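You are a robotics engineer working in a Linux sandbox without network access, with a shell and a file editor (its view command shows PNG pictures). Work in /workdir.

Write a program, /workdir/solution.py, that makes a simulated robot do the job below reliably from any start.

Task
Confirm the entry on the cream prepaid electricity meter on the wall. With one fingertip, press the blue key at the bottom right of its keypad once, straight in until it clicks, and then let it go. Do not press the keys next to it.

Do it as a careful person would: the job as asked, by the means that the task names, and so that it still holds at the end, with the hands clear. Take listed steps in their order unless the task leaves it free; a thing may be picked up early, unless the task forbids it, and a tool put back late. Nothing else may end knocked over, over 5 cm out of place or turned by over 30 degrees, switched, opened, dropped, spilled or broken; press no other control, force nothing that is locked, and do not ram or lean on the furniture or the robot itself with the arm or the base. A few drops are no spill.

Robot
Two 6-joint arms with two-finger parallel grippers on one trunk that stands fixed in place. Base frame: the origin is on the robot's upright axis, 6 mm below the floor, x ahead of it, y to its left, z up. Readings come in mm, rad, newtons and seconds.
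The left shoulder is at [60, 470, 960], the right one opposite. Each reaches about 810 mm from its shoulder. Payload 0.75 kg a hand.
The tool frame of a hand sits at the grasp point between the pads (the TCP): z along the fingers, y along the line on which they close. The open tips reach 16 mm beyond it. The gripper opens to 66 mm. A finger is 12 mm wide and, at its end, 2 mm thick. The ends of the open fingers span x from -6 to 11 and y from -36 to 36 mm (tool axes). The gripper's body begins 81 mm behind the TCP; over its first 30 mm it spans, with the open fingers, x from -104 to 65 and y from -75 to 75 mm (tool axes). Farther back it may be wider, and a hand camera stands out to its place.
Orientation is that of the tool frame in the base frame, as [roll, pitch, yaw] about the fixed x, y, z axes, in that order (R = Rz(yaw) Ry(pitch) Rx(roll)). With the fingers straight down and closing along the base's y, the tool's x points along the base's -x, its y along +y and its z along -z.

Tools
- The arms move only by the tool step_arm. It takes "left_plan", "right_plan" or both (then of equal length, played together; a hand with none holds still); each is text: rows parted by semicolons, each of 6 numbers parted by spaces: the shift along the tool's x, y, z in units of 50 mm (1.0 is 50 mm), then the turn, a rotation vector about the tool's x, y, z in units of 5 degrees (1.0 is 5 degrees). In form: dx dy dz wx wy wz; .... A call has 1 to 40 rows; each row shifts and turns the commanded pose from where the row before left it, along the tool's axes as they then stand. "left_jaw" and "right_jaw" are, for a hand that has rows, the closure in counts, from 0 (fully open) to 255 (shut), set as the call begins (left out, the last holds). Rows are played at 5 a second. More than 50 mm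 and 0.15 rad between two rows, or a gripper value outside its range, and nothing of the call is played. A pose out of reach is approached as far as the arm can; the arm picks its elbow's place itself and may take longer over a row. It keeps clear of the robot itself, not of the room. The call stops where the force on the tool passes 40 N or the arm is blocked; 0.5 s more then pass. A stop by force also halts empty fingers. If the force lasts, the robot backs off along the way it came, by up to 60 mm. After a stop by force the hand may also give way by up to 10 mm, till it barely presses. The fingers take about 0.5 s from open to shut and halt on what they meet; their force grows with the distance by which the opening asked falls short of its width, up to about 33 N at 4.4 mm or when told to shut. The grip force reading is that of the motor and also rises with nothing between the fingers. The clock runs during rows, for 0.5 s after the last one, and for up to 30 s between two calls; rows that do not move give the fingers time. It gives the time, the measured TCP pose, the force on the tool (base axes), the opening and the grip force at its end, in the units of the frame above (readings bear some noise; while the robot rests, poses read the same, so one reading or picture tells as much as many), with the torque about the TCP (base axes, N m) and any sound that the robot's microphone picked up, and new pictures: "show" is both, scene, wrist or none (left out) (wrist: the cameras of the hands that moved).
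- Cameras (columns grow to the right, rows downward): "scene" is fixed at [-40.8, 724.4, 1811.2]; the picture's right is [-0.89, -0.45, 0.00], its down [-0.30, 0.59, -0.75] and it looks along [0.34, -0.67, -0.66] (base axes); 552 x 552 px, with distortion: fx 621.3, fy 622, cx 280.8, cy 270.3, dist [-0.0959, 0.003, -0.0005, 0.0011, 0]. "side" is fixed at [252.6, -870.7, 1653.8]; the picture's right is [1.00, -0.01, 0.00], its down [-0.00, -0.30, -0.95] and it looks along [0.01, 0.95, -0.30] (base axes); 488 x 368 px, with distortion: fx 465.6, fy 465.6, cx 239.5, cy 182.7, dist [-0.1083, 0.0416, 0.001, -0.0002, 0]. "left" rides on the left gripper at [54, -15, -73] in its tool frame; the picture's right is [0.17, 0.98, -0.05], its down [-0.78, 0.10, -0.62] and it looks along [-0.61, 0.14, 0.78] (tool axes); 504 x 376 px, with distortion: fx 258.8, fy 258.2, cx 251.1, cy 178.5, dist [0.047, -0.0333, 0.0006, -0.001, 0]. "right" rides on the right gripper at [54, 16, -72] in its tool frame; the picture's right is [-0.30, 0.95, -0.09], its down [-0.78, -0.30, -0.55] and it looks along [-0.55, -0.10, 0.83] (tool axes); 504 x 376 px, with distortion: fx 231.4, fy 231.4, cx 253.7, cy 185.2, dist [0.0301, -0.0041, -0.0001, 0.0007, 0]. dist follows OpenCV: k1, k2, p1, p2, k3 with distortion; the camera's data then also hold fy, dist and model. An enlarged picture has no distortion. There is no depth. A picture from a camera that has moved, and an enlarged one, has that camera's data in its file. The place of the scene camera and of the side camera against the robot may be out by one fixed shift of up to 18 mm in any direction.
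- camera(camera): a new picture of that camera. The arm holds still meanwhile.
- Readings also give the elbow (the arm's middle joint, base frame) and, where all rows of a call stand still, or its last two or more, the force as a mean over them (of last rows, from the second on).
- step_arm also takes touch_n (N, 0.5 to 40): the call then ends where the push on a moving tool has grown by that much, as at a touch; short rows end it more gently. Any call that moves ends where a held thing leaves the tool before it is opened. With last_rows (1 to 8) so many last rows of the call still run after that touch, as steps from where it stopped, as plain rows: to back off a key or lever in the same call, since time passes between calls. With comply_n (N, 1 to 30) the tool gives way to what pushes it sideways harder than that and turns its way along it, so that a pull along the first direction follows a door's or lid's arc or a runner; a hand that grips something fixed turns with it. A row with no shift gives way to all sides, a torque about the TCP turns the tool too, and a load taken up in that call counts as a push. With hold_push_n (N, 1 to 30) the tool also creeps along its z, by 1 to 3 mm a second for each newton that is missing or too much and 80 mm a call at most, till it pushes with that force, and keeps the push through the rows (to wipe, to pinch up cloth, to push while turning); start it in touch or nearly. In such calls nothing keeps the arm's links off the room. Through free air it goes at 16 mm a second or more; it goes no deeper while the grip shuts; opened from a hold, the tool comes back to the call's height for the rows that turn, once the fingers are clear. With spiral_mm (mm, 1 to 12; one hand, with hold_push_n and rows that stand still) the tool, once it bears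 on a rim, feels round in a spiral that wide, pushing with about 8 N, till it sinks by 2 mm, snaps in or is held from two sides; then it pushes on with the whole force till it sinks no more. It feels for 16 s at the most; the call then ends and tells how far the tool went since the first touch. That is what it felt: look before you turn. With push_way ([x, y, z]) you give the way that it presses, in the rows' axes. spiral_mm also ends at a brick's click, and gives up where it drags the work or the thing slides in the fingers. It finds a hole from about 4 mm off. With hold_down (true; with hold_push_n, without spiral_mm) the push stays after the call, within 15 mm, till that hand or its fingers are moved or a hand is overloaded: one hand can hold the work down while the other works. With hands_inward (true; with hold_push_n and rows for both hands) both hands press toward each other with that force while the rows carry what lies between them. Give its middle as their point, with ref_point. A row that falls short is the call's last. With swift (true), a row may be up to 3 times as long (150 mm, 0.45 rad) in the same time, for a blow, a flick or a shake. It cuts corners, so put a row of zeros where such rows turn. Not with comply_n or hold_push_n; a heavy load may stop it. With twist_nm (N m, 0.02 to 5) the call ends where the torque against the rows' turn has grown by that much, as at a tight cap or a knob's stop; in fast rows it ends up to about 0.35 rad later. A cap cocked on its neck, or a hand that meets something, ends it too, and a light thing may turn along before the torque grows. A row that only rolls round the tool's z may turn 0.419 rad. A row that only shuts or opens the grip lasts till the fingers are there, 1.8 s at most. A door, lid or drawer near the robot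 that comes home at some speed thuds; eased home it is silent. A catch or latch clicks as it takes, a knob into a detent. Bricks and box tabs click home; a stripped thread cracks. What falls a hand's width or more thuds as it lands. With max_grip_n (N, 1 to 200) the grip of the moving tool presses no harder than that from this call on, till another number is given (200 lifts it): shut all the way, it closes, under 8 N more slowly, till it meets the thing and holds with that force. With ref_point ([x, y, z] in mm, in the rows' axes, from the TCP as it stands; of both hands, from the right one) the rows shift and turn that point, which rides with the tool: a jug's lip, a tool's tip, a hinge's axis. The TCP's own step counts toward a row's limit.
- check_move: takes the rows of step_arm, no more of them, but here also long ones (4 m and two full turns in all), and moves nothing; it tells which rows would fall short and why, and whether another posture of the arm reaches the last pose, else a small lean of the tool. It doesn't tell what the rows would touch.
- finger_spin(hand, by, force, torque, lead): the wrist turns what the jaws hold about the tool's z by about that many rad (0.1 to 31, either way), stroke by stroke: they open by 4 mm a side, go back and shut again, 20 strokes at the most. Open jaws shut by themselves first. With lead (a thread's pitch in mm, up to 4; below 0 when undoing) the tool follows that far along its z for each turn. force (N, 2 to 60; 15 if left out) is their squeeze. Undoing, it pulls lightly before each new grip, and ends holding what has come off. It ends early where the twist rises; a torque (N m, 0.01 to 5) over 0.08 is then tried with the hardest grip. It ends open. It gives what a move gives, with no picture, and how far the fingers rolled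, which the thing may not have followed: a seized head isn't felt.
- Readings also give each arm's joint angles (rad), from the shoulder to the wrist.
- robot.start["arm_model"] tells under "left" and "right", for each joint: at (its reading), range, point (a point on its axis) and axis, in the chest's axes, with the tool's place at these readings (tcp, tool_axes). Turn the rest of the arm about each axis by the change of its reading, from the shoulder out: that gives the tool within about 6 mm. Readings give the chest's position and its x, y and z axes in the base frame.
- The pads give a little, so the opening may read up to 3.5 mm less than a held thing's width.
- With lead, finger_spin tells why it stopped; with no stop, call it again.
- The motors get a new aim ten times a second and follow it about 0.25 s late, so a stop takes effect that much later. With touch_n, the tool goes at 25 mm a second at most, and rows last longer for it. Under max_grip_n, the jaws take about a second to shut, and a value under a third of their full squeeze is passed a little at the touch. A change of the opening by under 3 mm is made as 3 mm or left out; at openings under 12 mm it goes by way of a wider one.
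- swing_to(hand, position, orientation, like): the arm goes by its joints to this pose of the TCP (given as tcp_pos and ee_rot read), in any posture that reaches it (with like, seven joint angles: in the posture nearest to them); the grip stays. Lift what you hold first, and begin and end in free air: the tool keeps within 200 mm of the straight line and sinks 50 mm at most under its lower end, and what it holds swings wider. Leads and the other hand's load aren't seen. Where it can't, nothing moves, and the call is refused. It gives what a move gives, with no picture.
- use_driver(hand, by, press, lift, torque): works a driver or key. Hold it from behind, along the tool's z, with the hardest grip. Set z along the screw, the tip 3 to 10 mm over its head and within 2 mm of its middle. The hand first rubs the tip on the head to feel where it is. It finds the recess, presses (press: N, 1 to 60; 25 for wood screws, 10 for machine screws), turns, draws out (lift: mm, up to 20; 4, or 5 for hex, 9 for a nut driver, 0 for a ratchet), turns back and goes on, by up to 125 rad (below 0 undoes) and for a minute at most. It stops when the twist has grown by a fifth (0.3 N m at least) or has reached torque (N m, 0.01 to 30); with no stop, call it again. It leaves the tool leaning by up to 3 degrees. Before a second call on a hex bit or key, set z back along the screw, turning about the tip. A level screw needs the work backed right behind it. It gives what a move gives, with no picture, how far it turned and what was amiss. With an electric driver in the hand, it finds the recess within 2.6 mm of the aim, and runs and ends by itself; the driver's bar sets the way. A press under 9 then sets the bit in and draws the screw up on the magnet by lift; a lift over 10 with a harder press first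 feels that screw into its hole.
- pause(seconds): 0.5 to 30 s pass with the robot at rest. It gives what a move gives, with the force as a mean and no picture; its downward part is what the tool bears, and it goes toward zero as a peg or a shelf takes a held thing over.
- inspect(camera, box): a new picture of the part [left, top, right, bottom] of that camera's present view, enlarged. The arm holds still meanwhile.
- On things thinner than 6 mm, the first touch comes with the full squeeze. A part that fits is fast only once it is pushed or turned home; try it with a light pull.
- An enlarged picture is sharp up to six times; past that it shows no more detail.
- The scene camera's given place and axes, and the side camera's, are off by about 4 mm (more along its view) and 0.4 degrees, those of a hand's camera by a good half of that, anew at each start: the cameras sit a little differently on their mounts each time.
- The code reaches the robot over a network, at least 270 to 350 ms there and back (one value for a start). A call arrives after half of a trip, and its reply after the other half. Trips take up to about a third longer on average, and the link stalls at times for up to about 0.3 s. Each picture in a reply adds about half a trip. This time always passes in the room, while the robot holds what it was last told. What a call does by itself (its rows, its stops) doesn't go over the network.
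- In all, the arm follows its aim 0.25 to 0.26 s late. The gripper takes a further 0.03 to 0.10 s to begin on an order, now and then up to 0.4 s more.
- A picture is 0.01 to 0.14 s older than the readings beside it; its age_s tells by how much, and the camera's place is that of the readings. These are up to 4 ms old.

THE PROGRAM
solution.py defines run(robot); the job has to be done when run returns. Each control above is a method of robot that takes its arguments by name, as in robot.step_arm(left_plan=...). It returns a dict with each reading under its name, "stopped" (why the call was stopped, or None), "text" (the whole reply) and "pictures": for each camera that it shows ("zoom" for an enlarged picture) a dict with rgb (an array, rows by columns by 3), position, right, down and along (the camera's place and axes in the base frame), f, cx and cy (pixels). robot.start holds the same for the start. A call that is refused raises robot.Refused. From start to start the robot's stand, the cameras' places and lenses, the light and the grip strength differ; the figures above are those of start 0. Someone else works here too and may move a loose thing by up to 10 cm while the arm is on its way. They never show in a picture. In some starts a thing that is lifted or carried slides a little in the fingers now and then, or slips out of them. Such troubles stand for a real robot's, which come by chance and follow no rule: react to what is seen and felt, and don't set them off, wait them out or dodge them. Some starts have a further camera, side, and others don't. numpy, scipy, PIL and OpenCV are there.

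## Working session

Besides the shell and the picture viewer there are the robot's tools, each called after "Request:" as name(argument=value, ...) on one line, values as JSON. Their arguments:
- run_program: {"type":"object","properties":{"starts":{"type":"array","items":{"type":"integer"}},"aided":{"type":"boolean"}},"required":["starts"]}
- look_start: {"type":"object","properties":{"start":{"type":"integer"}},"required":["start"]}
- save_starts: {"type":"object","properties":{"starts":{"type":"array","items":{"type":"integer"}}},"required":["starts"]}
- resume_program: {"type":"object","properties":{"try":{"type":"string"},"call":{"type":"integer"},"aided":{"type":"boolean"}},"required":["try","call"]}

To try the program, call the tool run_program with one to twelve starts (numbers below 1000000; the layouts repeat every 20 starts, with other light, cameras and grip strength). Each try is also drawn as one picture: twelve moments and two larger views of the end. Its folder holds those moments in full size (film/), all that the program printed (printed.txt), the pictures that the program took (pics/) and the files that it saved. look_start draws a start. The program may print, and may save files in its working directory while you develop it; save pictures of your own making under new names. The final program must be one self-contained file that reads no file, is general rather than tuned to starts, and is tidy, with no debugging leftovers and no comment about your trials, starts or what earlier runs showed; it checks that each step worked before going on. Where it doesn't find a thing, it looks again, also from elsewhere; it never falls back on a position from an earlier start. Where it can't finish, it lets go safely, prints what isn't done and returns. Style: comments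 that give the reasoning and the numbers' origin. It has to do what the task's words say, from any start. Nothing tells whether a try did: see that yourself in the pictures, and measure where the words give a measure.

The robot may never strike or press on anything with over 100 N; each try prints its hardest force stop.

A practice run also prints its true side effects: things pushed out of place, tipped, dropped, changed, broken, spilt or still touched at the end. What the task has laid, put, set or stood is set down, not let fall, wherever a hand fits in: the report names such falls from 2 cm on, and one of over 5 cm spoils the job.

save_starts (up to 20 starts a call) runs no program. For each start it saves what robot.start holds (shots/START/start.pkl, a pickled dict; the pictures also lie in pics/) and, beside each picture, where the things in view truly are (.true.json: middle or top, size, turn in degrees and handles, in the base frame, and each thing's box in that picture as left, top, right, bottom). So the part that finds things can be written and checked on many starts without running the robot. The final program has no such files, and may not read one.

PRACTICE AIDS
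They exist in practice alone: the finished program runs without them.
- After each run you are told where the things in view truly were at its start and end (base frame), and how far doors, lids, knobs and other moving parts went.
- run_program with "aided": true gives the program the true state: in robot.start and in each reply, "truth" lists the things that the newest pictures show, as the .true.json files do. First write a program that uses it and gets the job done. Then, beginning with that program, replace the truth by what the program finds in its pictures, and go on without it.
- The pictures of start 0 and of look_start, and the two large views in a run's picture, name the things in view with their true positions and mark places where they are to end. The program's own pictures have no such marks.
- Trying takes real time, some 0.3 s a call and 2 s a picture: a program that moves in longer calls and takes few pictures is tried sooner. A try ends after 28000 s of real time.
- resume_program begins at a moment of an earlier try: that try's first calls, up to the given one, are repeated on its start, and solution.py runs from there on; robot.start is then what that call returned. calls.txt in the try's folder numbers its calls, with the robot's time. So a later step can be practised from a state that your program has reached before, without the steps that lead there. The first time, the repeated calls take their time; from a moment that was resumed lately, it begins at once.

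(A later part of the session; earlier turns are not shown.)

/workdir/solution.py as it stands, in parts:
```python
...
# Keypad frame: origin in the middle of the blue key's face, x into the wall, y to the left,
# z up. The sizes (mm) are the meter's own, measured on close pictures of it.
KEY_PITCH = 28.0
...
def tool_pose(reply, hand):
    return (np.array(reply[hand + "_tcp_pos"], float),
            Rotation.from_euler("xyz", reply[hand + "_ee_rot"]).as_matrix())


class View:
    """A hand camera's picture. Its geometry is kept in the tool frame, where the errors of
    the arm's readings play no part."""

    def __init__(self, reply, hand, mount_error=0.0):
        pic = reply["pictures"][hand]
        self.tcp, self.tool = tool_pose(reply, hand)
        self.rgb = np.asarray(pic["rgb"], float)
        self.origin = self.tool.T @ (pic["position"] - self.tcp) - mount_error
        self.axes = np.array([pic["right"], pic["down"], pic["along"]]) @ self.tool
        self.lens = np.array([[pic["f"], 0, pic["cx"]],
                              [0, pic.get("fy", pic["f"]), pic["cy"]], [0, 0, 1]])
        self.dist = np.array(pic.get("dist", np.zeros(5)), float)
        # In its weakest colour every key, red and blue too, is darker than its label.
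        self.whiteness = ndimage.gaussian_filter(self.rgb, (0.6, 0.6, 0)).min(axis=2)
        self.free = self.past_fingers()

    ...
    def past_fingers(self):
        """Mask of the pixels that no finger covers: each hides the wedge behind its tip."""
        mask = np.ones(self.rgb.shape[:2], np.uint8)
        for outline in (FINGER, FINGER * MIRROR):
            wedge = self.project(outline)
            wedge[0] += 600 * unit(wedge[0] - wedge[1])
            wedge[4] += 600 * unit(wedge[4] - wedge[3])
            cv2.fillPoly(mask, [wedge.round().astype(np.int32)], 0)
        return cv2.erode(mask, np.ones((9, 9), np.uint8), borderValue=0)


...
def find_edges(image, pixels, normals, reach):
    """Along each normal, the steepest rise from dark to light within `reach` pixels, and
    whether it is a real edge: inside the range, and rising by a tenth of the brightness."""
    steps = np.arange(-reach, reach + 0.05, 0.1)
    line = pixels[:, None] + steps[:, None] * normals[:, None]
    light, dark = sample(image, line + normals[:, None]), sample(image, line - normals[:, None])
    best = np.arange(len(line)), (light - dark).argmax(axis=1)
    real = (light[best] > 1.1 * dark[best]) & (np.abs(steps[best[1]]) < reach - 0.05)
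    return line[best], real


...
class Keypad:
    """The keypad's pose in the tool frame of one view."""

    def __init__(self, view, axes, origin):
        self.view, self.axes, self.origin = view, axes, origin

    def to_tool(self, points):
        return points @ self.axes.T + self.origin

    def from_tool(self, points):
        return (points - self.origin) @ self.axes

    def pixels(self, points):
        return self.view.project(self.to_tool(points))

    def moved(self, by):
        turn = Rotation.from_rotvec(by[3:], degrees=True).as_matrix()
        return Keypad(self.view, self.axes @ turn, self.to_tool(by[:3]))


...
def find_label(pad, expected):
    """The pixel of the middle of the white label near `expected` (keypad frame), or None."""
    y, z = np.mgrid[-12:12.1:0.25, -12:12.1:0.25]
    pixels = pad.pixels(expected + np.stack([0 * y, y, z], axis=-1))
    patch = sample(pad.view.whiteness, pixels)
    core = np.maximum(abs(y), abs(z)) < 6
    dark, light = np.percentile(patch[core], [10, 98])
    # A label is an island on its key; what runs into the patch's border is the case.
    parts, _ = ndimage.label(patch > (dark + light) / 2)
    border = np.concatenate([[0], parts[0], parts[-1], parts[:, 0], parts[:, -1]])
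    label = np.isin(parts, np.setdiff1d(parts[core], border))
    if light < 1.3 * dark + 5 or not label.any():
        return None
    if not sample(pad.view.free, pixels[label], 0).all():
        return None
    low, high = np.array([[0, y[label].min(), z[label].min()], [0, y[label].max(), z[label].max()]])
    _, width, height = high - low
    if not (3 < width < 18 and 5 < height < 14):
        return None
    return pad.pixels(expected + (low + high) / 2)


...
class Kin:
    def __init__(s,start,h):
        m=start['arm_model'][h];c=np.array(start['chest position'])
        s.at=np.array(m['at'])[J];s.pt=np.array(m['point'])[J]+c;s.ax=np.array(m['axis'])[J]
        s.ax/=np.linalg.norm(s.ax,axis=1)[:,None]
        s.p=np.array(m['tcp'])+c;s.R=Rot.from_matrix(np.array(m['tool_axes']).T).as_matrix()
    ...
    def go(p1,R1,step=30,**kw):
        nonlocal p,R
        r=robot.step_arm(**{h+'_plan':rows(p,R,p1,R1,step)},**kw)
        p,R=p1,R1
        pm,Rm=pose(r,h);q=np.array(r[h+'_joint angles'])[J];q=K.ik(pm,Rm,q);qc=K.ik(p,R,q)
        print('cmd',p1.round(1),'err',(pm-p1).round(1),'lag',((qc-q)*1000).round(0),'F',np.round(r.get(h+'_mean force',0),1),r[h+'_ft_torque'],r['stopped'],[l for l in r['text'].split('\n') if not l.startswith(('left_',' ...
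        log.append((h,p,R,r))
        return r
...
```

```bash
cd /workdir; cat > core.py <<'E'
"""Press the blue key of the prepaid electricity meter once, with one fingertip.

The jaws stay open and only the left finger touches; the other one passes to the right of the
meter. The arm's readings are off by millimetres and degrees, so the fingertip is steered by
the hand's camera, which sees both it and the keypad. Lengths are in mm, angles in degrees.
"""
import cv2
import numpy as np
from scipy import ndimage
from scipy.optimize import least_squares
from scipy.spatial.transform import Rotation

# Keypad frame: origin in the middle of the blue key's face, x into the wall, y to the left,
# z up. This make of meter has 3 x 4 keys, 18 mm square and 28 mm apart, with 3 mm of travel;
# the white labels sit a little above the keys' middles.
KEY_PITCH = 28.0
KEYS = np.array([[0, col, row] for row in range(4) for col in range(3)]) * KEY_PITCH
LABELS = KEYS + [0, 0, 1.3]

# Outline of the end of the open +y finger as the hand's camera sees it (tool frame): the
# gripper's stated 16 mm reach and 66 mm opening, and the taper as measured in its pictures.
FINGER = np.array([[11.8, 41.6, 0], [8.3, 35.2, 16], [8.3, 32.8, 16], [-1.3, 32.8, 16],
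                   [-4.0, 32.8, 0]])
TIP = np.array([3.5, 34.0, 16.0])       # the middle of that finger's end
MIRROR = np.array([1, -1, 1])

# Tool axes with the fingers ahead and side by side. The camera then hangs below them and
# looks up at the keys.
LEVEL = np.array([[0, 0, 1.0], [0, 1, 0], [-1, 0, 0]])

# Poses of the left hand as (x, y, z, yaw, pitch), mirrored for the right one. All lie behind
# the line x = 300 on which the hands start, so they need no knowledge of the wall's place.
PARKED = (250, 470, 1170, 0, 70)
LOOKOUTS = [(260, 150, 1260, -30, 10), (260, 60, 1290, -15, 15), (260, 250, 1230, -15, 15),
            (260, 120, 1180, -25, 35), (260, 120, 1340, -25, 0)]

# The stretched arm puts the wrist 606 mm from the shoulder. Near that, the joints' friction
# reads as a force large enough to stop a move, so the elbow is kept bent by 40 degrees.
WRIST_REACH = 565.0
WRIST_TO_TCP = 200.0

# Places of the fingertip on its way in (keypad frame, y toward the arm's own side). A soft
# joint that reverses lets the hand sag by up to 2 cm, so the path only ever stretches the
# arm: forward, away from its shoulder and up. From the third place on it runs straight in.
RUN_UP = (-95, 25, -8)
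STATIONS = [(-60, 12, -5), (-35, 3, -1), (-18, 0, 0), (-6, 0, 0)]
# The 2 x 10 mm fingertip lies wholly on the 18 mm key within 8 mm sideways and 4 mm in height.
AIM_TOLERANCE = np.array([4.0, 3.0])

# The arm gives by about 1 mm a newton: a step adds under 2 N, and the deepest push is 25 N.
PRESS_STEP = 1.5
PRESS_LIMIT = 25.0


class NotDone(Exception):
    """A step of the job failed; the text says which."""


# ---------------------------------------------------------------- geometry

def unit(v):
    return v / np.linalg.norm(v, axis=-1, keepdims=True)


def turned(yaw, pitch):
    """Axes whose x points `yaw` to the left and `pitch` down."""
    return Rotation.from_euler("yz", [pitch, yaw], degrees=True).as_matrix()


def tool_pose(reply, hand):
    return (np.array(reply[hand + "_tcp_pos"], float),
            Rotation.from_euler("xyz", reply[hand + "_ee_rot"]).as_matrix())


def sample(image, pixels, order=1):
    return ndimage.map_coordinates(image, [pixels[..., 1], pixels[..., 0]], order=order,
                                   mode="nearest")


class View:
    """A hand camera's picture. Its geometry is kept in the tool frame, where the errors of
    the arm's readings play no part."""

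    def __init__(self, picture, pose, mount_error=0.0):
        self.tcp, self.tool = pose
        self.origin = (picture["position"] - self.tcp) @ self.tool - mount_error
        self.axes = np.array([picture["right"], picture["down"], picture["along"]]) @ self.tool
        self.lens = np.array([[picture["f"], 0, picture["cx"]],
                              [0, picture.get("fy", picture["f"]), picture["cy"]], [0, 0, 1]])
        self.dist = np.array(picture.get("dist", np.zeros(5)), float)
        self.rgb = ndimage.gaussian_filter(np.asarray(picture["rgb"], float), (0.6, 0.6, 0))
        # In its weakest colour every key, red and blue too, is darker than its label.
        self.whiteness = self.rgb.min(axis=2)
        self.free = self.past_fingers()

    def project(self, points):
        seen = (points.reshape(-1, 3) - self.origin) @ self.axes.T
        pixels = cv2.projectPoints(seen, np.zeros(3), np.zeros(3), self.lens, self.dist)[0]
        return pixels.reshape(*points.shape[:-1], 2)

    def ray(self, pixel):
        flat = cv2.undistortPoints(np.array([[pixel]], float), self.lens, self.dist)[0, 0]
        return np.append(flat, 1.0) @ self.axes

    def past_fingers(self):
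        """Mask of the pixels that no finger covers: each hides the wedge behind its tip."""
        mask = np.ones(self.rgb.shape[:2], np.uint8)
        for outline in (FINGER, FINGER * MIRROR):
            wedge = self.project(outline)
            wedge[0] += 3 * self.lens[0, 0] * unit(wedge[0] - wedge[1])
            wedge[4] += 3 * self.lens[0, 0] * unit(wedge[4] - wedge[3])
            cv2.fillPoly(mask, [wedge.round().astype(np.int32)], 0)
        return cv2.erode(mask, np.ones((5, 5), np.uint8), borderValue=0)

    def coloured(self, channel):
        """Mask of where this channel prevails, the light wall and case counting as white."""
        grey = self.rgb.mean(axis=2)
        white = np.median(self.rgb[grey >= np.percentile(grey, 60)], axis=0) + 1
        rgb = self.rgb * white.mean() / white
        others = np.delete(rgb, channel, axis=2).mean(axis=2)
        mask = (rgb[..., channel] > 1.4 * others + 8) & (rgb.argmax(axis=2) == channel)
        return cv2.morphologyEx(mask.astype(np.uint8), cv2.MORPH_CLOSE, np.ones((5, 5), np.uint8))

    def spots(self, channel):
        """(middle, width) in pixels of the largest spots of that colour that could be keys."""
        spots = []
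        for contour in cv2.findContours(self.coloured(channel), cv2.RETR_EXTERNAL,
                                        cv2.CHAIN_APPROX_SIMPLE)[0]:
            m = cv2.moments(cv2.convexHull(contour))
            width = np.sqrt(m["m00"])
            if 0.02 < width / self.lens[0, 0] < 0.3:        # 18 mm, from 900 to 60 mm away
                spots.append((np.array([m["m10"], m["m01"]]) / m["m00"], width))
        return sorted(spots, key=lambda spot: -spot[1])[:6]


RED, BLUE = 0, 2


# ---------------------------------------------------------------- seeing the fingers

def find_edges(image, pixels, normals, reach):
    """Along each normal, the steepest rise from dark to light within `reach` pixels, and
    whether it is a real edge: inside that range, and rising by a tenth of the brightness."""
    steps = np.arange(-reach, reach + 0.05, 0.1)
    line = pixels[:, None] + steps[:, None] * normals[:, None]
    light, dark = sample(image, line + normals[:, None]), sample(image, line - normals[:, None])
    best = np.arange(len(line)), (light - dark).argmax(axis=1)
    real = (light[best] > 1.1 * dark[best]) & (np.abs(steps[best[1]]) < reach - 0.05)
    return line[best], real


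def measure_mount_error(view):
    """How far the fingers lie from where the camera's data put them (tool frame), or None if
    their outlines don't stand out from what is behind them."""
    image = view.rgb.mean(axis=2)
    sides = [(FINGER[i], FINGER[i + 1]) for i in (0, 2, 3)]
    sides += [(b * MIRROR, a * MIRROR) for a, b in sides]
    points = np.concatenate([np.linspace(a, b, 10)[1:-1] for a, b in sides])
    ways = np.repeat([unit(view.project(b) - view.project(a)) for a, b in sides], 8, axis=0)
    normals = ways[:, ::-1] * [-1, 1]

    # Search in 1 mm steps over four times the stated mounting error, then fit the edges.
    shifts = np.mgrid[-8:9, -6:7, -10:11].reshape(3, -1).T.astype(float)
    slope = np.array([view.project(points + axis) - view.project(points) for axis in np.eye(3)])
    pixels = view.project(points) + np.tensordot(shifts, slope, 1)
    logged = np.log(image + 10)
    rise = sample(logged, pixels + 2 * normals) - sample(logged, pixels - 2 * normals)
    shift = shifts[np.tanh(2 * rise).mean(axis=1).argmax()]
    for reach in (4, 2.5):
        edges, real = find_edges(image, view.project(points + shift), normals, reach)
        fit = least_squares(
            lambda s: ((view.project(points + s) - edges) * normals).sum(axis=1) * real,
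            shift, loss="cauchy", f_scale=0.7)
        shift = fit.x
    on_outline = (real & (np.abs(fit.fun) < 1.0)).reshape(len(sides), -1).mean(axis=1)
    return shift if np.sum(on_outline > 0.6) >= len(sides) - 1 else None


# ---------------------------------------------------------------- seeing the keypad

class Keypad:
    """The keypad's pose in the tool frame of one view."""

    # Points on each key's label, on the dark face around it, and on the case beside the key.
    PROBES = KEYS[:, None] + np.array([
        [[0, y, z] for y in (-2, 2) for z in (-2, 0, 2, 4)],
        [[0, y, z] for y in (-7, 0, 7) for z in (-7, 0, 7) if y or z],
        [[0, y, z] for y in (-14, 14) for z in (-6, -2, 2, 6)]])[:, None]

    def __init__(self, view, axes, origin):
        self.view, self.axes, self.origin = view, axes, origin

    def in_tool(self, points):
        return points @ self.axes.T + self.origin

    def in_base(self, point):
        return self.view.tcp + self.view.tool @ self.in_tool(point)

    def pixels(self, points):
        return self.view.project(self.in_tool(points))

    def wall(self):
        """Its axes in the base frame, set upright."""
        inward = self.view.tool @ self.axes[:, 0]
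        return turned(np.degrees(np.arctan2(inward[1], inward[0])), 0)

    def tip(self):
        """The fingertip's place in the keypad frame."""
        return (TIP - self.origin) @ self.axes

    def moved(self, shift, turn=(0, 0, 0)):
        axes = self.axes @ Rotation.from_rotvec(turn, degrees=True).as_matrix()
        return Keypad(self.view, axes, self.in_tool(np.array(shift, float)))

    def carried_to(self, view):
        """Where the arm's readings put it in another view."""
        return Keypad(view, view.tool.T @ self.view.tool @ self.axes,
                      (self.in_base(KEYS[0]) - view.tcp) @ view.tool)

    def contrast(self):
        """How well the picture shows light labels on dark keys on a light case at this pose."""
        pixels = self.pixels(self.PROBES)
        label, face, case = np.log(sample(self.view.whiteness, pixels).mean(axis=2) + 5)
        return (label + case - 2 * face) @ sample(self.view.free, pixels[1], 0).all(axis=1)

    def corner_is_blue(self):
        """Whether what shows of the bottom right key is blue: the grid hasn't slipped a key."""
        pixels = self.pixels(self.PROBES[1, 0])
        pixels = pixels[sample(self.view.free, pixels, 0) > 0]
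        return sample(self.view.coloured(BLUE), pixels, 0).sum() > len(pixels) / 2


def keypads_through(view, blue, red):
    """Poses that put the blue and the red key on these two pixels. The wall is upright and
    roughly faces the robot; the ranges also cover the error of the hand's reading."""
    rays = np.array([view.ray(blue), view.ray(red)])
    for yaw in np.arange(-30, 31, 3.0):
        for pitch in np.arange(-15, 16, 2.5):
            inward = turned(yaw, pitch)[:, 0] @ view.tool
            if (rays @ inward).min() > 0.1:
                hits = rays / (rays @ inward)[:, None]
                hits *= 2 * KEY_PITCH / np.linalg.norm(hits[1] - hits[0])
                left = unit(hits[1] - hits[0])
                up = np.cross(inward, left)
                if view.tool[2] @ up > 0.9:         # red lies level with blue, to its left
                    yield Keypad(view, np.column_stack([inward, left, up]), view.origin + hits[0])


def find_label(pad, expected):
    """The pixel of the middle of the white label near `expected` (keypad frame), or None."""
    y, z = np.mgrid[-12:12.1:0.25, -12:12.1:0.25]
    points = expected + np.stack([0 * y, y, z], axis=-1)
    pixels = pad.pixels(points)
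    patch = sample(pad.view.whiteness, pixels)
    core = np.maximum(abs(y), abs(z)) < 6
    dark, light = np.percentile(patch[core], [10, 98])
    # A label is an island on its key; what runs into the patch's border is the case.
    parts, _ = ndimage.label(patch > (dark + light) / 2)
    border = np.concatenate([[0], parts[0], parts[-1], parts[:, 0], parts[:, -1]])
    label = np.isin(parts, np.setdiff1d(parts[core], border))
    if light < 1.3 * dark + 5 or not label.any():
        return None
    low, high = points[label].min(axis=0), points[label].max(axis=0)
    _, width, height = high - low
    # From "1" to "OK" the labels measure 6 to 14 mm by 7 to 9 mm; blur adds to that.
    if 3 < width < 18 and 5 < height < 14 and sample(pad.view.free, pixels[label], 0).all():
        return pad.pixels((low + high) / 2)
    return None


def fit_keypad(guess, stiffness):
    """Fit the pose to the labels; gives it and how many labels bear it out. `stiffness`
    (pixels a degree) ties its turn to the guess, for views in which few keys show."""
    # Slide by less than half the keys' pitch, so that no key is taken for its neighbour.
    slides = np.arange(-10, 11, 2.0)
    guess = max((guess.moved((0, y, z)) for y in slides for z in slides), key=Keypad.contrast)
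    pad = guess
    for _ in range(3):
        found = [find_label(pad, label) for label in LABELS]
        labels = LABELS[[pixel is not None for pixel in found]]
        pixels = np.array([pixel for pixel in found if pixel is not None])
        if len(labels) < 3:
            return guess, 0
        by = least_squares(
            lambda b: np.append(guess.moved(b[:3], b[3:]).pixels(labels) - pixels,
                                stiffness * b[3:]),
            np.zeros(6), loss="soft_l1", f_scale=0.7).x
        pad = guess.moved(by[:3], by[3:])
    agree = np.sum(np.linalg.norm(pad.pixels(labels) - pixels, axis=1) < 2.0)
    return pad, agree if pad.corner_is_blue() else 0


def find_keypad(view):
    """The keypad in this view, or None: a grid of labelled keys, at least half of them in
    sight, whose bottom row runs from a red key to a blue one."""
    reds = view.spots(RED)
    fits = [(None, 0)]
    for blue, blue_width in view.spots(BLUE):
        for red, red_width in reds:
            # The two keys lie three key widths apart; perspective stretches that.
            if 1.5 < np.linalg.norm(blue - red) / max(blue_width, red_width) < 6:
                guess = max(keypads_through(view, blue, red), key=Keypad.contrast, default=None)
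                if guess:
                    fits.append(fit_keypad(guess, 0.01))
    pad, agree = max(fits, key=lambda fit: fit[1])
    return pad if agree >= 6 else None


def follow_keypad(pad, view):
    """The keypad in a view taken a short move after that of `pad`, or None."""
    pad, agree = fit_keypad(pad.carried_to(view), 0.5)
    return pad if agree >= 3 else find_keypad(view)


# ---------------------------------------------------------------- the arm

class Arm:
    """One arm: its commanded pose, its latest readings and its camera."""

    def __init__(self, robot, hand):
        self.robot, self.hand = robot, hand
        self.side = 1 if hand == "left" else -1
        self.shoulder = np.add(robot.start["chest position"],
                               robot.start["arm_model"][hand]["point"][1])
        self.reply = robot.start
        self.position, self.axes = tool_pose(robot.start, hand)
        self.unfolded = False
        self.clicked = False
        self.mount_errors = []

    def move(self, position, axes, step=30.0, **options):
        """Go straight to a pose, `step` mm and 0.1 rad a row at most, with the jaws open."""
        shift = position - self.position
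        turn = Rotation.from_matrix(self.axes.T @ axes).as_rotvec()
        count = int(np.clip(np.ceil(max(np.linalg.norm(shift) / step - 1e-6,
                                        np.linalg.norm(turn) / 0.1)), 1, 39))
        rows = []
        for i in range(count):
            now = self.axes @ Rotation.from_rotvec(turn * i / count).as_matrix()
            rows.append(np.append(shift @ now / 50, np.degrees(turn) / 5) / count)
        if "show" in options:
            rows.append(np.zeros(6))        # the picture lags, so let the arm come to rest
        options[self.hand + "_plan"] = "; ".join(" ".join(f"{v:.5f}" for v in r) for r in rows)
        self.reply = self.robot.step_arm(**options)
        self.position, self.axes = position, axes
        self.clicked |= "click" in str(self.reply.get("heard", ""))
        if self.reply["stopped"]:
            self.position, self.axes = tool_pose(self.reply, self.hand)
            raise NotDone(f"the {self.hand} arm was stopped ({self.reply['stopped']})")

    def pose(self, x, y, z, yaw, pitch):
        return np.array([x, y * self.side, z], float), turned(yaw * self.side, pitch) @ LEVEL

    def park(self):
        self.move(*self.pose(*PARKED))

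    def unfold(self):
        """Draw back from the wall before the first move along it."""
        if not self.unfolded:
            self.unfolded = True
            self.calibrate()
            self.park()

    def withdraw(self):
        """Go straight back from the wall, to the line of the lookouts."""
        if self.unfolded and self.position[0] > LOOKOUTS[0][0]:
            self.move(np.append(LOOKOUTS[0][0], self.position[1:]), self.axes)

    def calibrate(self):
        error = measure_mount_error(View(self.reply["pictures"][self.hand],
                                         tool_pose(self.reply, self.hand)))
        if error is not None:
            self.mount_errors.append(error)

    def view(self, picture):
        error = np.median(self.mount_errors, axis=0) if self.mount_errors else 0.0
        return View(picture, tool_pose(self.reply, self.hand), error)

    def look_from(self, position, axes, step=30.0):
        self.move(position, axes, step, show="wrist")
        self.calibrate()
        return self.view(self.reply["pictures"][self.hand])

    def enlarge(self, view, pixel):
        """A third of the present view around this pixel, enlarged."""
        size = np.array(view.rgb.shape[1::-1])
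        corner = np.clip(pixel - size / 6, 0, size - size // 3).astype(int)
        box = [*corner.tolist(), *(corner + size // 3).tolist()]
        return self.view(self.robot.inspect(camera=self.hand, box=box)["pictures"]["zoom"])


# ---------------------------------------------------------------- the job

def look_for_keypad(arm, poses):
    """Look from one pose after another, enlarging blue spots where the plain view won't do."""
    arm.unfold()
    for pose in poses:
        view = arm.look_from(*pose)
        pad = find_keypad(view)
        for middle, width in view.spots(BLUE)[:2]:
            # The picture is upside down: the other keys lie right of and below the blue one.
            pad = pad or find_keypad(arm.enlarge(view, middle + 1.5 * width))
        if pad:
            return pad
    return None


def search(arms):
    for arm in arms:
        pad = look_for_keypad(arm, [arm.pose(*lookout) for lookout in LOOKOUTS])
        if pad:
            return arm, pad
        arm.park()
    raise NotDone("neither hand's camera found the keypad")


def choose_arm(arms, pad):
    """The arm that reaches the key with the least lean of its fingers, and that lean.

    The fingers lean to the right by 4 degrees or more, which holds the idle one 5 mm farther
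    from the wall than the pressing one: more than the key's travel."""
    options = []
    for arm in arms:
        for yaw in range(-4, -21, -1):
            for pitch in range(0, -13, -1):
                axes = pad.wall() @ turned(yaw, pitch) @ LEVEL
                wrist = pad.in_base(KEYS[0]) - axes @ (TIP + [0, 0, WRIST_TO_TCP])
                excess = max(0.0, np.linalg.norm(wrist - arm.shoulder) - WRIST_REACH)
                options.append(((excess, np.hypot(yaw, pitch)), arm, turned(yaw, pitch)))
    (excess, _), arm, lean = min(options, key=lambda option: option[0])
    if excess > 30:
        raise NotDone("the key is out of reach")
    return arm, lean


def face_keypad(arm, pad):
    """Measure the keypad from close by, with all of it in sight between the fingers."""
    poses = []
    for yaw, pitch, distance in ((15, 10, 120), (20, 15, 150), (10, 5, 100)):
        axes = pad.wall() @ turned(-yaw * arm.side, pitch) @ LEVEL
        # The camera's line of sight through the TCP, from its stated place in the tool frame.
        sight = np.array([-0.7, 0.16 * arm.side, 1.0])
        poses.append((pad.in_base(KEYS.mean(axis=0)) - axes @ sight * distance, axes))
    pad = look_for_keypad(arm, poses)
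    if not pad:
        raise NotDone("the keypad wasn't found again from close by")
    return pad


def line_up(arm, pad, lean):
    """Bring the fingertip just before the middle of the blue key, looking at each station."""
    axes = pad.view.tool @ pad.axes @ lean @ LEVEL
    run_up, *stations = np.array([RUN_UP, *STATIONS]) * [1, arm.side, 1]
    touching = pad.in_base(KEYS[0]) - axes @ TIP
    arm.move(touching + pad.wall() @ run_up, axes, step=20)
    tip = run_up
    for station in stations:
        view = arm.look_from(arm.position + pad.wall() @ (station - tip), axes, step=5)
        seen = follow_keypad(pad, view)
        # Nearer than 30 mm the finger may hide most labels; over so short a way the change
        # of the readings is good to a millimetre.
        if not seen and station[0] < -30:
            raise NotDone("the keypad was lost from sight on the way in")
        pad = seen or pad.carried_to(view)
        tip = pad.tip()
    if np.any(np.abs(tip[1:]) > AIM_TOLERANCE):
        raise NotDone(f"the fingertip came to rest {np.hypot(*tip[1:]):.0f} mm off the key's middle")
    return pad


def approach(arm, pad, lean):
    """Line up, if need be anew from afar: small steps back and forth vanish in the joints."""
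    for tries_left in (2, 1, 0):
        try:
            pad = face_keypad(arm, pad)
            return line_up(arm, pad, lean)
        except NotDone as why:
            if arm.clicked or not tries_left:
                raise
            print(f"Lining up again: {why}.")
            arm.withdraw()


def press(arm, pad):
    """Push straight in, step by step, until the click is heard; then let go at once. There is
    only ever this one stroke, since a second one might confirm twice."""
    if arm.clicked:
        raise NotDone("something clicked before the press, so no key was pressed after that")
    inward = pad.wall()[:, 0]
    touching = arm.position - pad.tip()[0] * inward
    for depth in np.arange(0, PRESS_LIMIT, PRESS_STEP):
        arm.move(touching + depth * inward, arm.axes, step=2)
        if arm.clicked:
            break
    view = arm.look_from(touching - 60 * inward, arm.axes, step=10)
    if not arm.clicked:
        raise NotDone("the blue key was pushed and let go, but no click was heard")
    pad = follow_keypad(pad, view) or pad.carried_to(view)
    if pad.tip()[0] > -20:
        raise NotDone("the key clicked, but the finger didn't come away from it")


def run(robot):
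    arms = [Arm(robot, "left"), Arm(robot, "right")]
    try:
        finder, pad = search(arms)
        arm, lean = choose_arm(arms, pad)
        if arm is not finder:
            finder.park()
            arm.unfold()
            arm.move(*arm.pose(*LOOKOUTS[0]))       # along the free line, not across the corner
        press(arm, approach(arm, pad, lean))
        print("Done: the blue key was pressed until it clicked, and let go.")
    except (NotDone, robot.Refused) as why:
        print(f"Not done, the entry may be unconfirmed: {why}.")
    for arm in arms:
        try:
            arm.withdraw()
        except (NotDone, robot.Refused) as why:
            print(f"The {arm.hand} hand isn't fully withdrawn: {why}.")
E
cat > dev.py <<'E'


import pickle
np.set_printoptions(precision=1,suppress=True,linewidth=200)
_run=run;_LOG=[]
_move=Arm.move
def _m(self,position,axes,step=30.0,**o):
    try: _move(self,position,axes,step,**o)
    finally:
        r=self.reply;h=self.hand;_LOG.append((h,position,axes,r));F=np.array(r[h+'_contact_force'])
        print(len(_LOG),h[0],'t',r['time_s'],'cmd',position,'err',tool_pose(r,h)[0]-position,'F',F,round(np.linalg.norm(F)),r.get('heard',''),r['stopped'] or '',[l for l in r['text'].split('\n') if 'reach' in l] or '',file=_F)
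Arm.move=_m
_fit=fit_keypad
def fit_keypad(g,s):
    p,n=_fit(g,s);print('      fit',n,'tip',p.tip(),'guess',g.tip(),file=_F);return p,n
_ch=choose_arm
def choose_arm(a,p):
    arm,lean=_ch(a,p);print(arm.hand,Rotation.from_matrix(lean).as_euler('yzx',degrees=True)[:2]);return arm,lean
_pr=press
def press(arm,pad):
    print('tip',pad.tip(),'mount',len(arm.mount_errors),np.median(arm.mount_errors,axis=0) if arm.mount_errors else None,np.ptp(arm.mount_errors,axis=0) if arm.mount_errors else None);n=len(_LOG)
    try:_pr(arm,pad)
    finally:
        r=_LOG[-2][3];p,R=tool_pose(r,arm.hand)
        print('steps',len(_LOG)-n-1,'tip at click',(p+R@TIP-pad.in_base(KEYS[0]))@pad.view.tool@pad.axes,'maxF',max(round(np.linalg.norm(l[3][l[0]+'_contact_force'])) for l in _LOG),[l[3]['heard'] for l in _LOG if 'heard' in l[3]])
def run(robot):
    global _F
    _F=open('detail.txt','w')
    try:_run(robot)
    finally: pickle.dump((robot.start,_LOG),open('log.pkl','wb'));_F.close()
E
cat core.py dev.py > solution.py; python3 -c "import solution"
```

```text
(no output)
```

Request:
run_program(starts=[7,10,14,5])

```text
start 7: the program ran to its end; ended at 30 s after 14 calls; force stops 0; side effects: none; picture: runs/005_start7/film.png
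truly, at the start (base frame, mm): meter key enter middle [499.0, -3.0, 1223.0], slid to -0.0 (shut 0.0, open 3.0); meter key 0 middle [501.0, 25.0, 1223.0], slid to -0.0 (shut 0.0, open 3.0); meter key 9 middle [499.0, -3.0, 1251.0], slid to -0.0 (shut 0.0, open 3.0); sink light switch middle [533.0, -500.0, 1120.0], turned to 16.0 degrees (shut 0.0, open 16.0); room light switch middle [531.0, -530.0, 1120.0], turned to 16.0 degrees (shut 0.0, open 16.0); store light switch middle [529.0, -560.0, 1120.0], turned to 16.0 degrees (shut 0.0, open 16.0); geyser switch middle [511.0, -341.0, 1117.0], turned to 0.0 degrees (shut 0.0, open 16.0); geyser thermostat dial middle [505.0, -283.0, 1122.0], turned to 60.0 degrees (shut 0.0, open 180.0); breaker board cover middle [467.0, -336.0, 1345.0], turned to 0.0 degrees (shut 0.0, open 110.0); rice dispenser knob middle [726.0, 365.0, 1117.0], turned to 0.0 degrees (shut 0.0, open 180.0); 25 unit token slip middle [382.0, -411.0, 720.0], its own corners [[340.0, -367.0, 719.0], [325.0, -435.0, 719.0], [423.0, -456.0, 719.0], [438.0, -388.0, 719.0]], 100% lying open
truly, at the end (base frame, mm): meter key enter middle [499.0, -3.0, 1223.0], slid to -0.0 (shut 0.0, open 3.0); meter key 0 middle [501.0, 25.0, 1223.0], slid to -0.0 (shut 0.0, open 3.0); meter key 9 middle [499.0, -3.0, 1251.0], slid to -0.0 (shut 0.0, open 3.0); sink light switch middle [533.0, -500.0, 1120.0], turned to 16.0 degrees (shut 0.0, open 16.0); room light switch middle [531.0, -530.0, 1120.0], turned to 16.0 degrees (shut 0.0, open 16.0); meter supply lever middle [491.0, -45.0, 1247.0], turned to 50.0 degrees (shut 0.0, open 50.0); store light switch middle [529.0, -560.0, 1120.0], turned to 16.0 degrees (shut 0.0, open 16.0); geyser switch middle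 [511.0, -341.0, 1117.0], turned to 0.0 degrees (shut 0.0, open 16.0); meter key 6 middle [499.0, -3.0, 1279.0], slid to -0.0 (shut 0.0, open 3.0); meter key 8 middle [501.0, 25.0, 1251.0], slid to -0.0 (shut 0.0, open 3.0); meter key 5 middle [501.0, 25.0, 1279.0], slid to -0.0 (shut 0.0, open 3.0); meter key back middle [502.0, 53.0, 1223.0], slid to -0.0 (shut 0.0, open 3.0); meter key 3 middle [499.0, -3.0, 1307.0], slid to -0.0 (shut 0.0, open 3.0); meter key 7 middle [502.0, 53.0, 1251.0], slid to -0.0 (shut 0.0, open 3.0); geyser thermostat dial middle [505.0, -283.0, 1122.0], turned to 60.0 degrees (shut 0.0, open 180.0); meter key 2 middle [501.0, 25.0, 1307.0], slid to -0.0 (shut 0.0, open 3.0)
truly, parts that move: meter key enter slides from 0 (shut) to 3 (open) mm: -0 at the start, -0 to 2.6 on the way, -0 at the end; meter key 0 slides from 0 (shut) to 3 (open) mm: -0 at the start, -0 to -0 on the way, -0 at the end; meter key 9 slides from 0 (shut) to 3 (open) mm: -0 at the start, -0 to -0 on the way, -0 at the end; sink light switch turns from 0 (shut) to 16 (open) degrees: 16 at the start, 16 to 16 on the way, 16 at the end; room light switch turns from 0 (shut) to 16 (open) degrees: 16 at the start, 16 to 16 on the way, 16 at the end; store light switch turns from 0 (shut) to 16 (open) degrees: 16 at the start, 16 to 16 on the way, 16 at the end; geyser switch turns from 0 (shut) to 16 (open) degrees: 0 at the start, 0 to 0 on the way, 0 at the end; geyser thermostat dial turns from 0 (shut) to 180 (open) degrees: 60 at the start, 60 to 60 on the way, 60 at the end
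left [-3. -8.]
tip [-5.7 -0.8  0.3] mount 6 [ 1.9 -2.  -4.4] [0.3 0.1 0.7]
steps 4 tip at click [ 1.3 -1.8  1.1] maxF 29 ['click']
Done: the blue key was pressed until it clicked, and let go.

start 10: the program ran to its end; ended at 30 s after 14 calls; force stops 0; side effects: none; picture: runs/005_start10/film.png
truly, at the start (base frame, mm): meter key enter middle [543.0, 11.0, 1224.0], slid to -0.0 (shut 0.0, open 3.0); meter key 0 middle [545.0, 38.0, 1224.0], slid to -0.0 (shut 0.0, open 3.0); meter key 9 middle [543.0, 11.0, 1252.0], slid to -0.0 (shut 0.0, open 3.0); sink light switch middle [559.0, -487.0, 1122.0], turned to 16.0 degrees (shut 0.0, open 16.0); room light switch middle [557.0, -517.0, 1122.0], turned to 16.0 degrees (shut 0.0, open 16.0); store light switch middle [554.0, -547.0, 1122.0], turned to 16.0 degrees (shut 0.0, open 16.0); geyser switch middle [543.0, -327.0, 1119.0], turned to 0.0 degrees (shut 0.0, open 16.0); breaker board cover middle [499.0, -321.0, 1346.0], turned to 0.0 degrees (shut 0.0, open 110.0); geyser thermostat dial middle [539.0, -269.0, 1124.0], turned to 60.0 degrees (shut 0.0, open 180.0)
truly, at the end (base frame, mm): meter key enter middle [543.0, 11.0, 1224.0], slid to -0.0 (shut 0.0, open 3.0); meter key 0 middle [545.0, 38.0, 1224.0], slid to -0.0 (shut 0.0, open 3.0); meter key 9 middle [543.0, 11.0, 1252.0], slid to -0.0 (shut 0.0, open 3.0); sink light switch middle [559.0, -487.0, 1122.0], turned to 16.0 degrees (shut 0.0, open 16.0); room light switch middle [557.0, -517.0, 1122.0], turned to 16.0 degrees (shut 0.0, open 16.0); store light switch middle [554.0, -547.0, 1122.0], turned to 16.0 degrees (shut 0.0, open 16.0); meter supply lever middle [533.0, -31.0, 1249.0], turned to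 50.0 degrees (shut 0.0, open 50.0); geyser switch middle [543.0, -327.0, 1119.0], turned to 0.0 degrees (shut 0.0, open 16.0); meter key 6 middle [543.0, 11.0, 1280.0], slid to -0.0 (shut 0.0, open 3.0); meter key 8 middle [545.0, 38.0, 1252.0], slid to -0.0 (shut 0.0, open 3.0); meter key 5 middle [545.0, 38.0, 1280.0], slid to -0.0 (shut 0.0, open 3.0); meter key 3 middle [543.0, 11.0, 1308.0], slid to -0.0 (shut 0.0, open 3.0); meter key back middle [548.0, 66.0, 1224.0], slid to -0.0 (shut 0.0, open 3.0); meter key 7 middle [548.0, 66.0, 1252.0], slid to -0.0 (shut 0.0, open 3.0); meter key 2 middle [545.0, 38.0, 1308.0], slid to -0.0 (shut 0.0, open 3.0); meter key 4 middle [548.0, 66.0, 1280.0], slid to -0.0 (shut 0.0, open 3.0)
truly, parts that move: meter key enter slides from 0 (shut) to 3 (open) mm: -0 at the start, -0 to 2.4 on the way, -0 at the end; meter key 0 slides from 0 (shut) to 3 (open) mm: -0 at the start, -0 to -0 on the way, -0 at the end; meter key 9 slides from 0 (shut) to 3 (open) mm: -0 at the start, -0 to -0 on the way, -0 at the end; sink light switch turns from 0 (shut) to 16 (open) degrees: 16 at the start, 16 to 16 on the way, 16 at the end; room light switch turns from 0 (shut) to 16 (open) degrees: 16 at the start, 16 to 16 on the way, 16 at the end; store light switch turns from 0 (shut) to 16 (open) degrees: 16 at the start, 16 to 16 on the way, 16 at the end; geyser switch turns from 0 (shut) to 16 (open) degrees: 0 at the start, 0 to 0 on the way, 0 at the end; breaker board cover turns from 0 (shut) to 110 (open) degrees: 0 at the start, 0 to 0 on the way, 0 at the end
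left [ -5. -11.]
tip [-4.3  1.1 -0.2] mount 6 [2.5 1.  0.3] [0.3 0.3 0.2]
steps 4 tip at click [ 2.2 -0.5  0.4] maxF 29 ['click']
Done: the blue key was pressed until it clicked, and let go.

start 14: the program ran to its end; ended at 38 s after 16 calls; force stops 0; side effects: none; picture: runs/005_start14/film.png
truly, at the start (base frame, mm): meter key enter middle [531.0, -1.0, 1231.0], slid to -0.0 (shut 0.0, open 3.0); meter key 0 middle [529.0, 27.0, 1231.0], slid to -0.0 (shut 0.0, open 3.0); meter key 9 middle [531.0, -1.0, 1259.0], slid to -0.0 (shut 0.0, open 3.0); geyser switch middle [582.0, -334.0, 1126.0], turned to 0.0 degrees (shut 0.0, open 16.0); sink light switch middle [623.0, -490.0, 1128.0], turned to 16.0 degrees (shut 0.0, open 16.0); room light switch middle [625.0, -520.0, 1128.0], turned to 16.0 degrees (shut 0.0, open 16.0); geyser thermostat dial middle [570.0, -278.0, 1130.0], turned to 60.0 degrees (shut 0.0, open 180.0); breaker board cover middle [539.0, -335.0, 1353.0], turned to 0.0 degrees (shut 0.0, open 110.0); store light switch middle [627.0, -550.0, 1128.0], turned to 16.0 degrees (shut 0.0, open 16.0)
truly, at the end (base frame, mm): meter key enter middle [531.0, -1.0, 1231.0], slid to -0.0 (shut 0.0, open 3.0); meter key 0 middle [529.0, 27.0, 1231.0], slid to -0.0 (shut 0.0, open 3.0); meter key 9 middle [531.0, -1.0, 1259.0], slid to -0.0 (shut 0.0, open 3.0); meter supply lever middle [527.0, -43.0, 1255.0], turned to 50.0 degrees (shut 0.0, open 50.0); meter key 8 middle [529.0, 27.0, 1259.0], slid to -0.0 (shut 0.0, open 3.0); meter key 6 middle [531.0, -1.0, 1287.0], slid to -0.0 (shut 0.0, open 3.0); meter key back middle [527.0, 55.0, 1231.0], slid to -0.0 (shut 0.0, open 3.0); meter key 5 middle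 [529.0, 27.0, 1287.0], slid to -0.0 (shut 0.0, open 3.0); meter key 7 middle [527.0, 55.0, 1259.0], slid to -0.0 (shut 0.0, open 3.0); meter key 3 middle [531.0, -1.0, 1315.0], slid to -0.0 (shut 0.0, open 3.0); meter key 4 middle [527.0, 55.0, 1287.0], slid to -0.0 (shut 0.0, open 3.0); meter key 2 middle [529.0, 27.0, 1315.0], slid to -0.0 (shut 0.0, open 3.0); meter key 1 middle [527.0, 55.0, 1315.0], slid to -0.0 (shut 0.0, open 3.0); geyser thermostat dial middle [570.0, -278.0, 1130.0], turned to 60.0 degrees (shut 0.0, open 180.0); breaker board cover middle [539.0, -335.0, 1353.0], turned to 0.0 degrees (shut 0.0, open 110.0); geyser switch middle [582.0, -334.0, 1126.0], turned to 0.0 degrees (shut 0.0, open 16.0)
truly, parts that move: meter key enter slides from 0 (shut) to 3 (open) mm: -0 at the start, -0 to 2.1 on the way, -0 at the end; meter key 0 slides from 0 (shut) to 3 (open) mm: -0 at the start, -0 to -0 on the way, -0 at the end; meter key 9 slides from 0 (shut) to 3 (open) mm: -0 at the start, -0 to -0 on the way, -0 at the end; geyser switch turns from 0 (shut) to 16 (open) degrees: 0 at the start, 0 to 0 on the way, 0 at the end; sink light switch turns from 0 (shut) to 16 (open) degrees: 16 at the start, 16 to 16 on the way, 16 at the end; room light switch turns from 0 (shut) to 16 (open) degrees: 16 at the start, 16 to 16 on the way, 16 at the end; geyser thermostat dial turns from 0 (shut) to 180 (open) degrees: 60 at the start, 60 to 60 on the way, 60 at the end; breaker board cover turns from 0 (shut) to 110 (open) degrees: 0 at the start, 0 to 0 on the way, 0 at the end
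right [ 0. -4.]
tip [-7.2 -0.2 -0. ] mount 5 [-3.4 -0.1  1.8] [0.2 1.  1.8]
steps 3 tip at click [ 1.3  0.1 -0.2] maxF 29 ['click']
Done: the blue key was pressed until it clicked, and let go.

start 5: the program ran to its end; ended at 37 s after 17 calls; force stops 0; side effects: none; picture: runs/005_start5/film.png
truly, at the start (base frame, mm): meter key enter middle [453.0, -27.0, 1233.0], slid to -0.0 (shut 0.0, open 3.0); meter key 0 middle [455.0, 1.0, 1233.0], slid to -0.0 (shut 0.0, open 3.0); meter key 9 middle [453.0, -27.0, 1261.0], slid to -0.0 (shut 0.0, open 3.0); sink light switch middle [474.0, -524.0, 1131.0], turned to 16.0 degrees (shut 0.0, open 16.0); geyser switch middle [456.0, -364.0, 1128.0], turned to 0.0 degrees (shut 0.0, open 16.0); room light switch middle [471.0, -554.0, 1131.0], turned to 16.0 degrees (shut 0.0, open 16.0); geyser thermostat dial middle [452.0, -307.0, 1132.0], turned to 60.0 degrees (shut 0.0, open 180.0); 25 unit token slip middle [325.0, -432.0, 730.0], its own corners [[285.0, -386.0, 729.0], [268.0, -454.0, 729.0], [365.0, -477.0, 729.0], [382.0, -409.0, 729.0]], 100% lying open; 50 unit token slip middle [332.0, -342.0, 730.0], its own corners [[280.0, -310.0, 729.0], [284.0, -380.0, 730.0], [384.0, -374.0, 729.0], [380.0, -304.0, 730.0]], 100% lying open; breaker board cover middle [413.0, -359.0, 1355.0], turned to 0.0 degrees (shut 0.0, open 110.0); rice dispenser knob middle [689.0, 336.0, 1127.0], turned to 0.0 degrees (shut 0.0, open 180.0); inverter switch middle [278.0, -142.0, 790.0], turned to 0.0 degrees (shut 0.0, open 16.0)
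truly, at the end (base frame, mm): meter key enter middle [453.0, -27.0, 1233.0], slid to -0.0 (shut 0.0, open 3.0); meter key 0 middle [455.0, 1.0, 1233.0], slid to -0.0 (shut 0.0, open 3.0); meter key 9 middle [453.0, -27.0, 1261.0], slid to -0.0 (shut 0.0, open 3.0); meter supply lever middle [443.0, -68.0, 1258.0], turned to 50.0 degrees (shut 0.0, open 50.0); meter key 6 middle [453.0, -27.0, 1289.0], slid to -0.0 (shut 0.0, open 3.0); meter key 8 middle [455.0, 1.0, 1261.0], slid to -0.0 (shut 0.0, open 3.0); meter key 5 middle [455.0, 1.0, 1289.0], slid to -0.0 (shut 0.0, open 3.0); meter key back middle [457.0, 29.0, 1233.0], slid to -0.0 (shut 0.0, open 3.0); meter key 3 middle [453.0, -27.0, 1317.0], slid to -0.0 (shut 0.0, open 3.0); meter key 7 middle [457.0, 29.0, 1261.0], slid to -0.0 (shut 0.0, open 3.0); meter key 2 middle [455.0, 1.0, 1317.0], slid to -0.0 (shut 0.0, open 3.0); meter key 4 middle [457.0, 29.0, 1289.0], slid to -0.0 (shut 0.0, open 3.0); meter key 1 middle [457.0, 29.0, 1317.0], slid to -0.0 (shut 0.0, open 3.0); geyser thermostat dial middle [452.0, -307.0, 1132.0], turned to 60.0 degrees (shut 0.0, open 180.0); breaker board cover middle [413.0, -359.0, 1355.0], turned to 0.0 degrees (shut 0.0, open 110.0); geyser switch middle [456.0, -364.0, 1128.0], turned to 0.0 degrees (shut 0.0, open 16.0)
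truly, parts that move: meter key enter slides from 0 (shut) to 3 (open) mm: -0 at the start, -0 to 3 on the way, -0 at the end; meter key 0 slides from 0 (shut) to 3 (open) mm: -0 at the start, -0 to -0 on the way, -0 at the end; meter key 9 slides from 0 (shut) to 3 (open) mm: -0 at the start, -0 to -0 on the way, -0 at the end; sink light switch turns from 0 (shut) to 16 (open) degrees: 16 at the start, 16 to 16 on the way, 16 at the end; geyser switch turns from 0 (shut) to 16 (open) degrees: 0 at the start, 0 to 0 on the way, 0 at the end; room light switch turns from 0 (shut) to 16 (open) degrees: 16 at the start, 16 to 16 on the way, 16 at the end; geyser thermostat dial turns from 0 (shut) to 180 (open) degrees: 60 at the start, 60 to 60 on the way, 60 at the end; breaker board cover turns from 0 (shut) to 110 (open) degrees: 0 at the start, 0 to 0 on the way, 0 at the end
right [ 0. -4.]
tip [-5.5  0.4 -0.3] mount 6 [ 1.2 -1.8  2.1] [0.3 0.9 1.1]
steps 4 tip at click [2.1 1.3 0.9] maxF 23 ['click']
Done: the blue key was pressed until it clicked, and let go.
```

```bash
cd /workdir; for s in 14 10; do cat runs/005_start$s/detail.txt | sed 's/  */ /g' | tr '\n' '@' | sed 's/@ fit/ fit/g' | tr '@' '\n'; done
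```

```text
1 l t 1.9 cmd [ 250. 470. 1170.] err [ 2.5 -0.3 0.2] F [ 6.6 -0.5 7.9] 10 
2 l t 5.3 cmd [ 260. 150. 1260.] err [-2.6 1.9 -2.7] F [-1.4 9.9 -7.4] 12  fit 12 tip [-215.8 205.8 5.8] guess [-212.5 206.9 15.5]
3 l t 9.1 cmd [ 250. 470. 1170.] err [-1.7 -3.1 -1.1] F [ -5.8 -1. -10.7] 12 
4 r t 10.8 cmd [ 250. -470. 1170.] err [ 1.1 -0.3 0.1] F [ 5.8 -1.4 10.1] 12 
5 r t 14.0 cmd [ 260. -150. 1260.] err [-0.6 -1.6 -5.6] F [-1.1 -9.9 -7.9] 13 
6 r t 16.3 cmd [ 364.2 -21.8 1238.3] err [-2.8 3.2 -4.6] F [ -4.9 -16.1 -8.1] 19  fit 12 tip [-146.9 14.7 -9.8] guess [-150.1 13.8 -2.8]
7 r t 18.4 cmd [ 408.1 -50.2 1238. ] err [-3.3 3.5 0.3] F [1.2 2.2 6.6] 7 
8 r t 21.1 cmd [ 441.5 -33.4 1241. ] err [-2.7 1.7 -4.6] F [ -7.9 -18.4 -7.1] 21  fit 5 tip [-61.5 -7.8 -2.3] guess [-62.8 -10. -7.6]
9 r t 23.8 cmd [ 467.3 -25.7 1242.3] err [-2.5 2.4 -6. ] F [-10.7 -18.9 -7.9] 23  fit 5 tip [-35.4 -0.9 -3.1] guess [-34.8 -2.3 -3.2]
10 r t 26.1 cmd [ 484.4 -22.8 1245.4] err [-1.7 2.8 -4.7] F [-11.9 -20.7 -9.4] 26  fit 4 tip [-16.6 1.8 0.9] guess [-17.1 0.3 0.7]
11 r t 28.2 cmd [ 495.1 -23.6 1244.5] err [-2.3 2.6 -4.7] F [-12.8 -20.8 -8.2] 26  fit 3 tip [-7.2 -0.2 -0. ] guess [-6.7 -0.2 -0.4]
12 r t 30.2 cmd [ 502.3 -22.8 1244.5] err [-2. 2.8 -4.6] F [-14.6 -22.1 -8.6] 28 
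13 r t 31.2 cmd [ 503.8 -22.7 1244.5] err [-2.9 2.8 -4.6] F [-16.2 -22.9 -8.6] 29 
14 r t 32.3 cmd [ 505.3 -22.5 1244.5] err [-4.1 2.6 -4.6] F [-15.2 -21.7 -8. ] 28 click 
15 r t 34.7 cmd [ 442.6 -29. 1244.5] err [ 3.3 10.5 -23. ] F [ 7.7 17.3 1.6] 19  fit 5 tip [-54.2 4.7 -18.8] guess [-54.3 7.6 -17.6]
16 r t 37.3 cmd [ 260. -29. 1244.5] err [ 0.8 10.8 -16.8] F [ 1.9 16.3 2.3] 17 
1 l t 1.7 cmd [ 250. 470. 1170.] err [0.6 0.1 1. ] F [ 6.6 0.9 11.3] 13 
2 l t 5.2 cmd [ 260. 150. 1260.] err [-1.3 0.4 -3.3] F [-0.9 9.4 -8.6] 13  fit 12 tip [-272.3 133. 24.4] guess [-266.1 143.2 31. ]
3 l t 8.2 cmd [ 418.5 70.5 1208.2] err [-2. 1.6 -7.9] F [-9. 13.6 -5.5] 17  fit 12 tip [-109.9 75.5 -32.8] guess [-114.4 67. -40. ]
4 l t 10.2 cmd [ 427.1 17.8 1218.3] err [-0.5 -0.9 -8.8] F [-5.7 16.3 -4.9] 18 
5 l t 12.9 cmd [ 460.8 1.7 1221.3] err [-3.3 -1. -6.1] F [-9.9 17.4 -5.7] 21  fit 8 tip [-61.8 9.9 -13.4] guess [-63.2 10.2 -10.2]
6 l t 15.7 cmd [ 487. -7.3 1233.7] err [-2. -1.8 -4.9] F [-12.4 19.1 -6.1] 24  fit 7 tip [-33.9 2.6 0.5] guess [-33.4 2.9 -0.1]
7 l t 17.9 cmd [ 502.6 -11.1 1233.2] err [-2.6 -2.1 -6. ] F [-12.7 19.5 -6.8] 24  fit 5 tip [-18.5 -0.3 -1.1] guess [-18.6 -0.4 -1.3]
8 l t 20.0 cmd [ 515.1 -11.8 1234.3] err [-1.7 -1.6 -6.9] F [-14.2 20. -6.9] 25  fit 4 tip [-4.3 1.1 -0.2] guess [-5.1 0.5 -1.2]
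9 l t 21.8 cmd [ 519.4 -12.1 1234.3] err [-2.2 -2.7 -6.6] F [-16.2 22.5 -7.4] 29 
10 l t 22.9 cmd [ 520.9 -12.2 1234.3] err [-2.5 -3.4 -6.5] F [-16.2 20.5 -6.2] 27 
11 l t 24.0 cmd [ 522.4 -12.3 1234.3] err [-3.4 -3.3 -6.3] F [-17.8 21.6 -8.1] 29 
12 l t 25.1 cmd [ 523.9 -12.4 1234.3] err [-4.2 -3.1 -6.2] F [-18. 20.9 -7.8] 29 click 
13 l t 27.6 cmd [ 459.5 -7.6 1234.3] err [ 3.9 -9.6 -25. ] F [ 10.5 -19.3 2.9] 22  fit 5 tip [-54. -7.4 -18.8] guess [-54. -7.2 -16.9]
14 l t 30.3 cmd [ 260. -7.6 1234.3] err [ -0.4 -9.4 -16. ] F [ 1.2 -20.4 2.9] 21 
```

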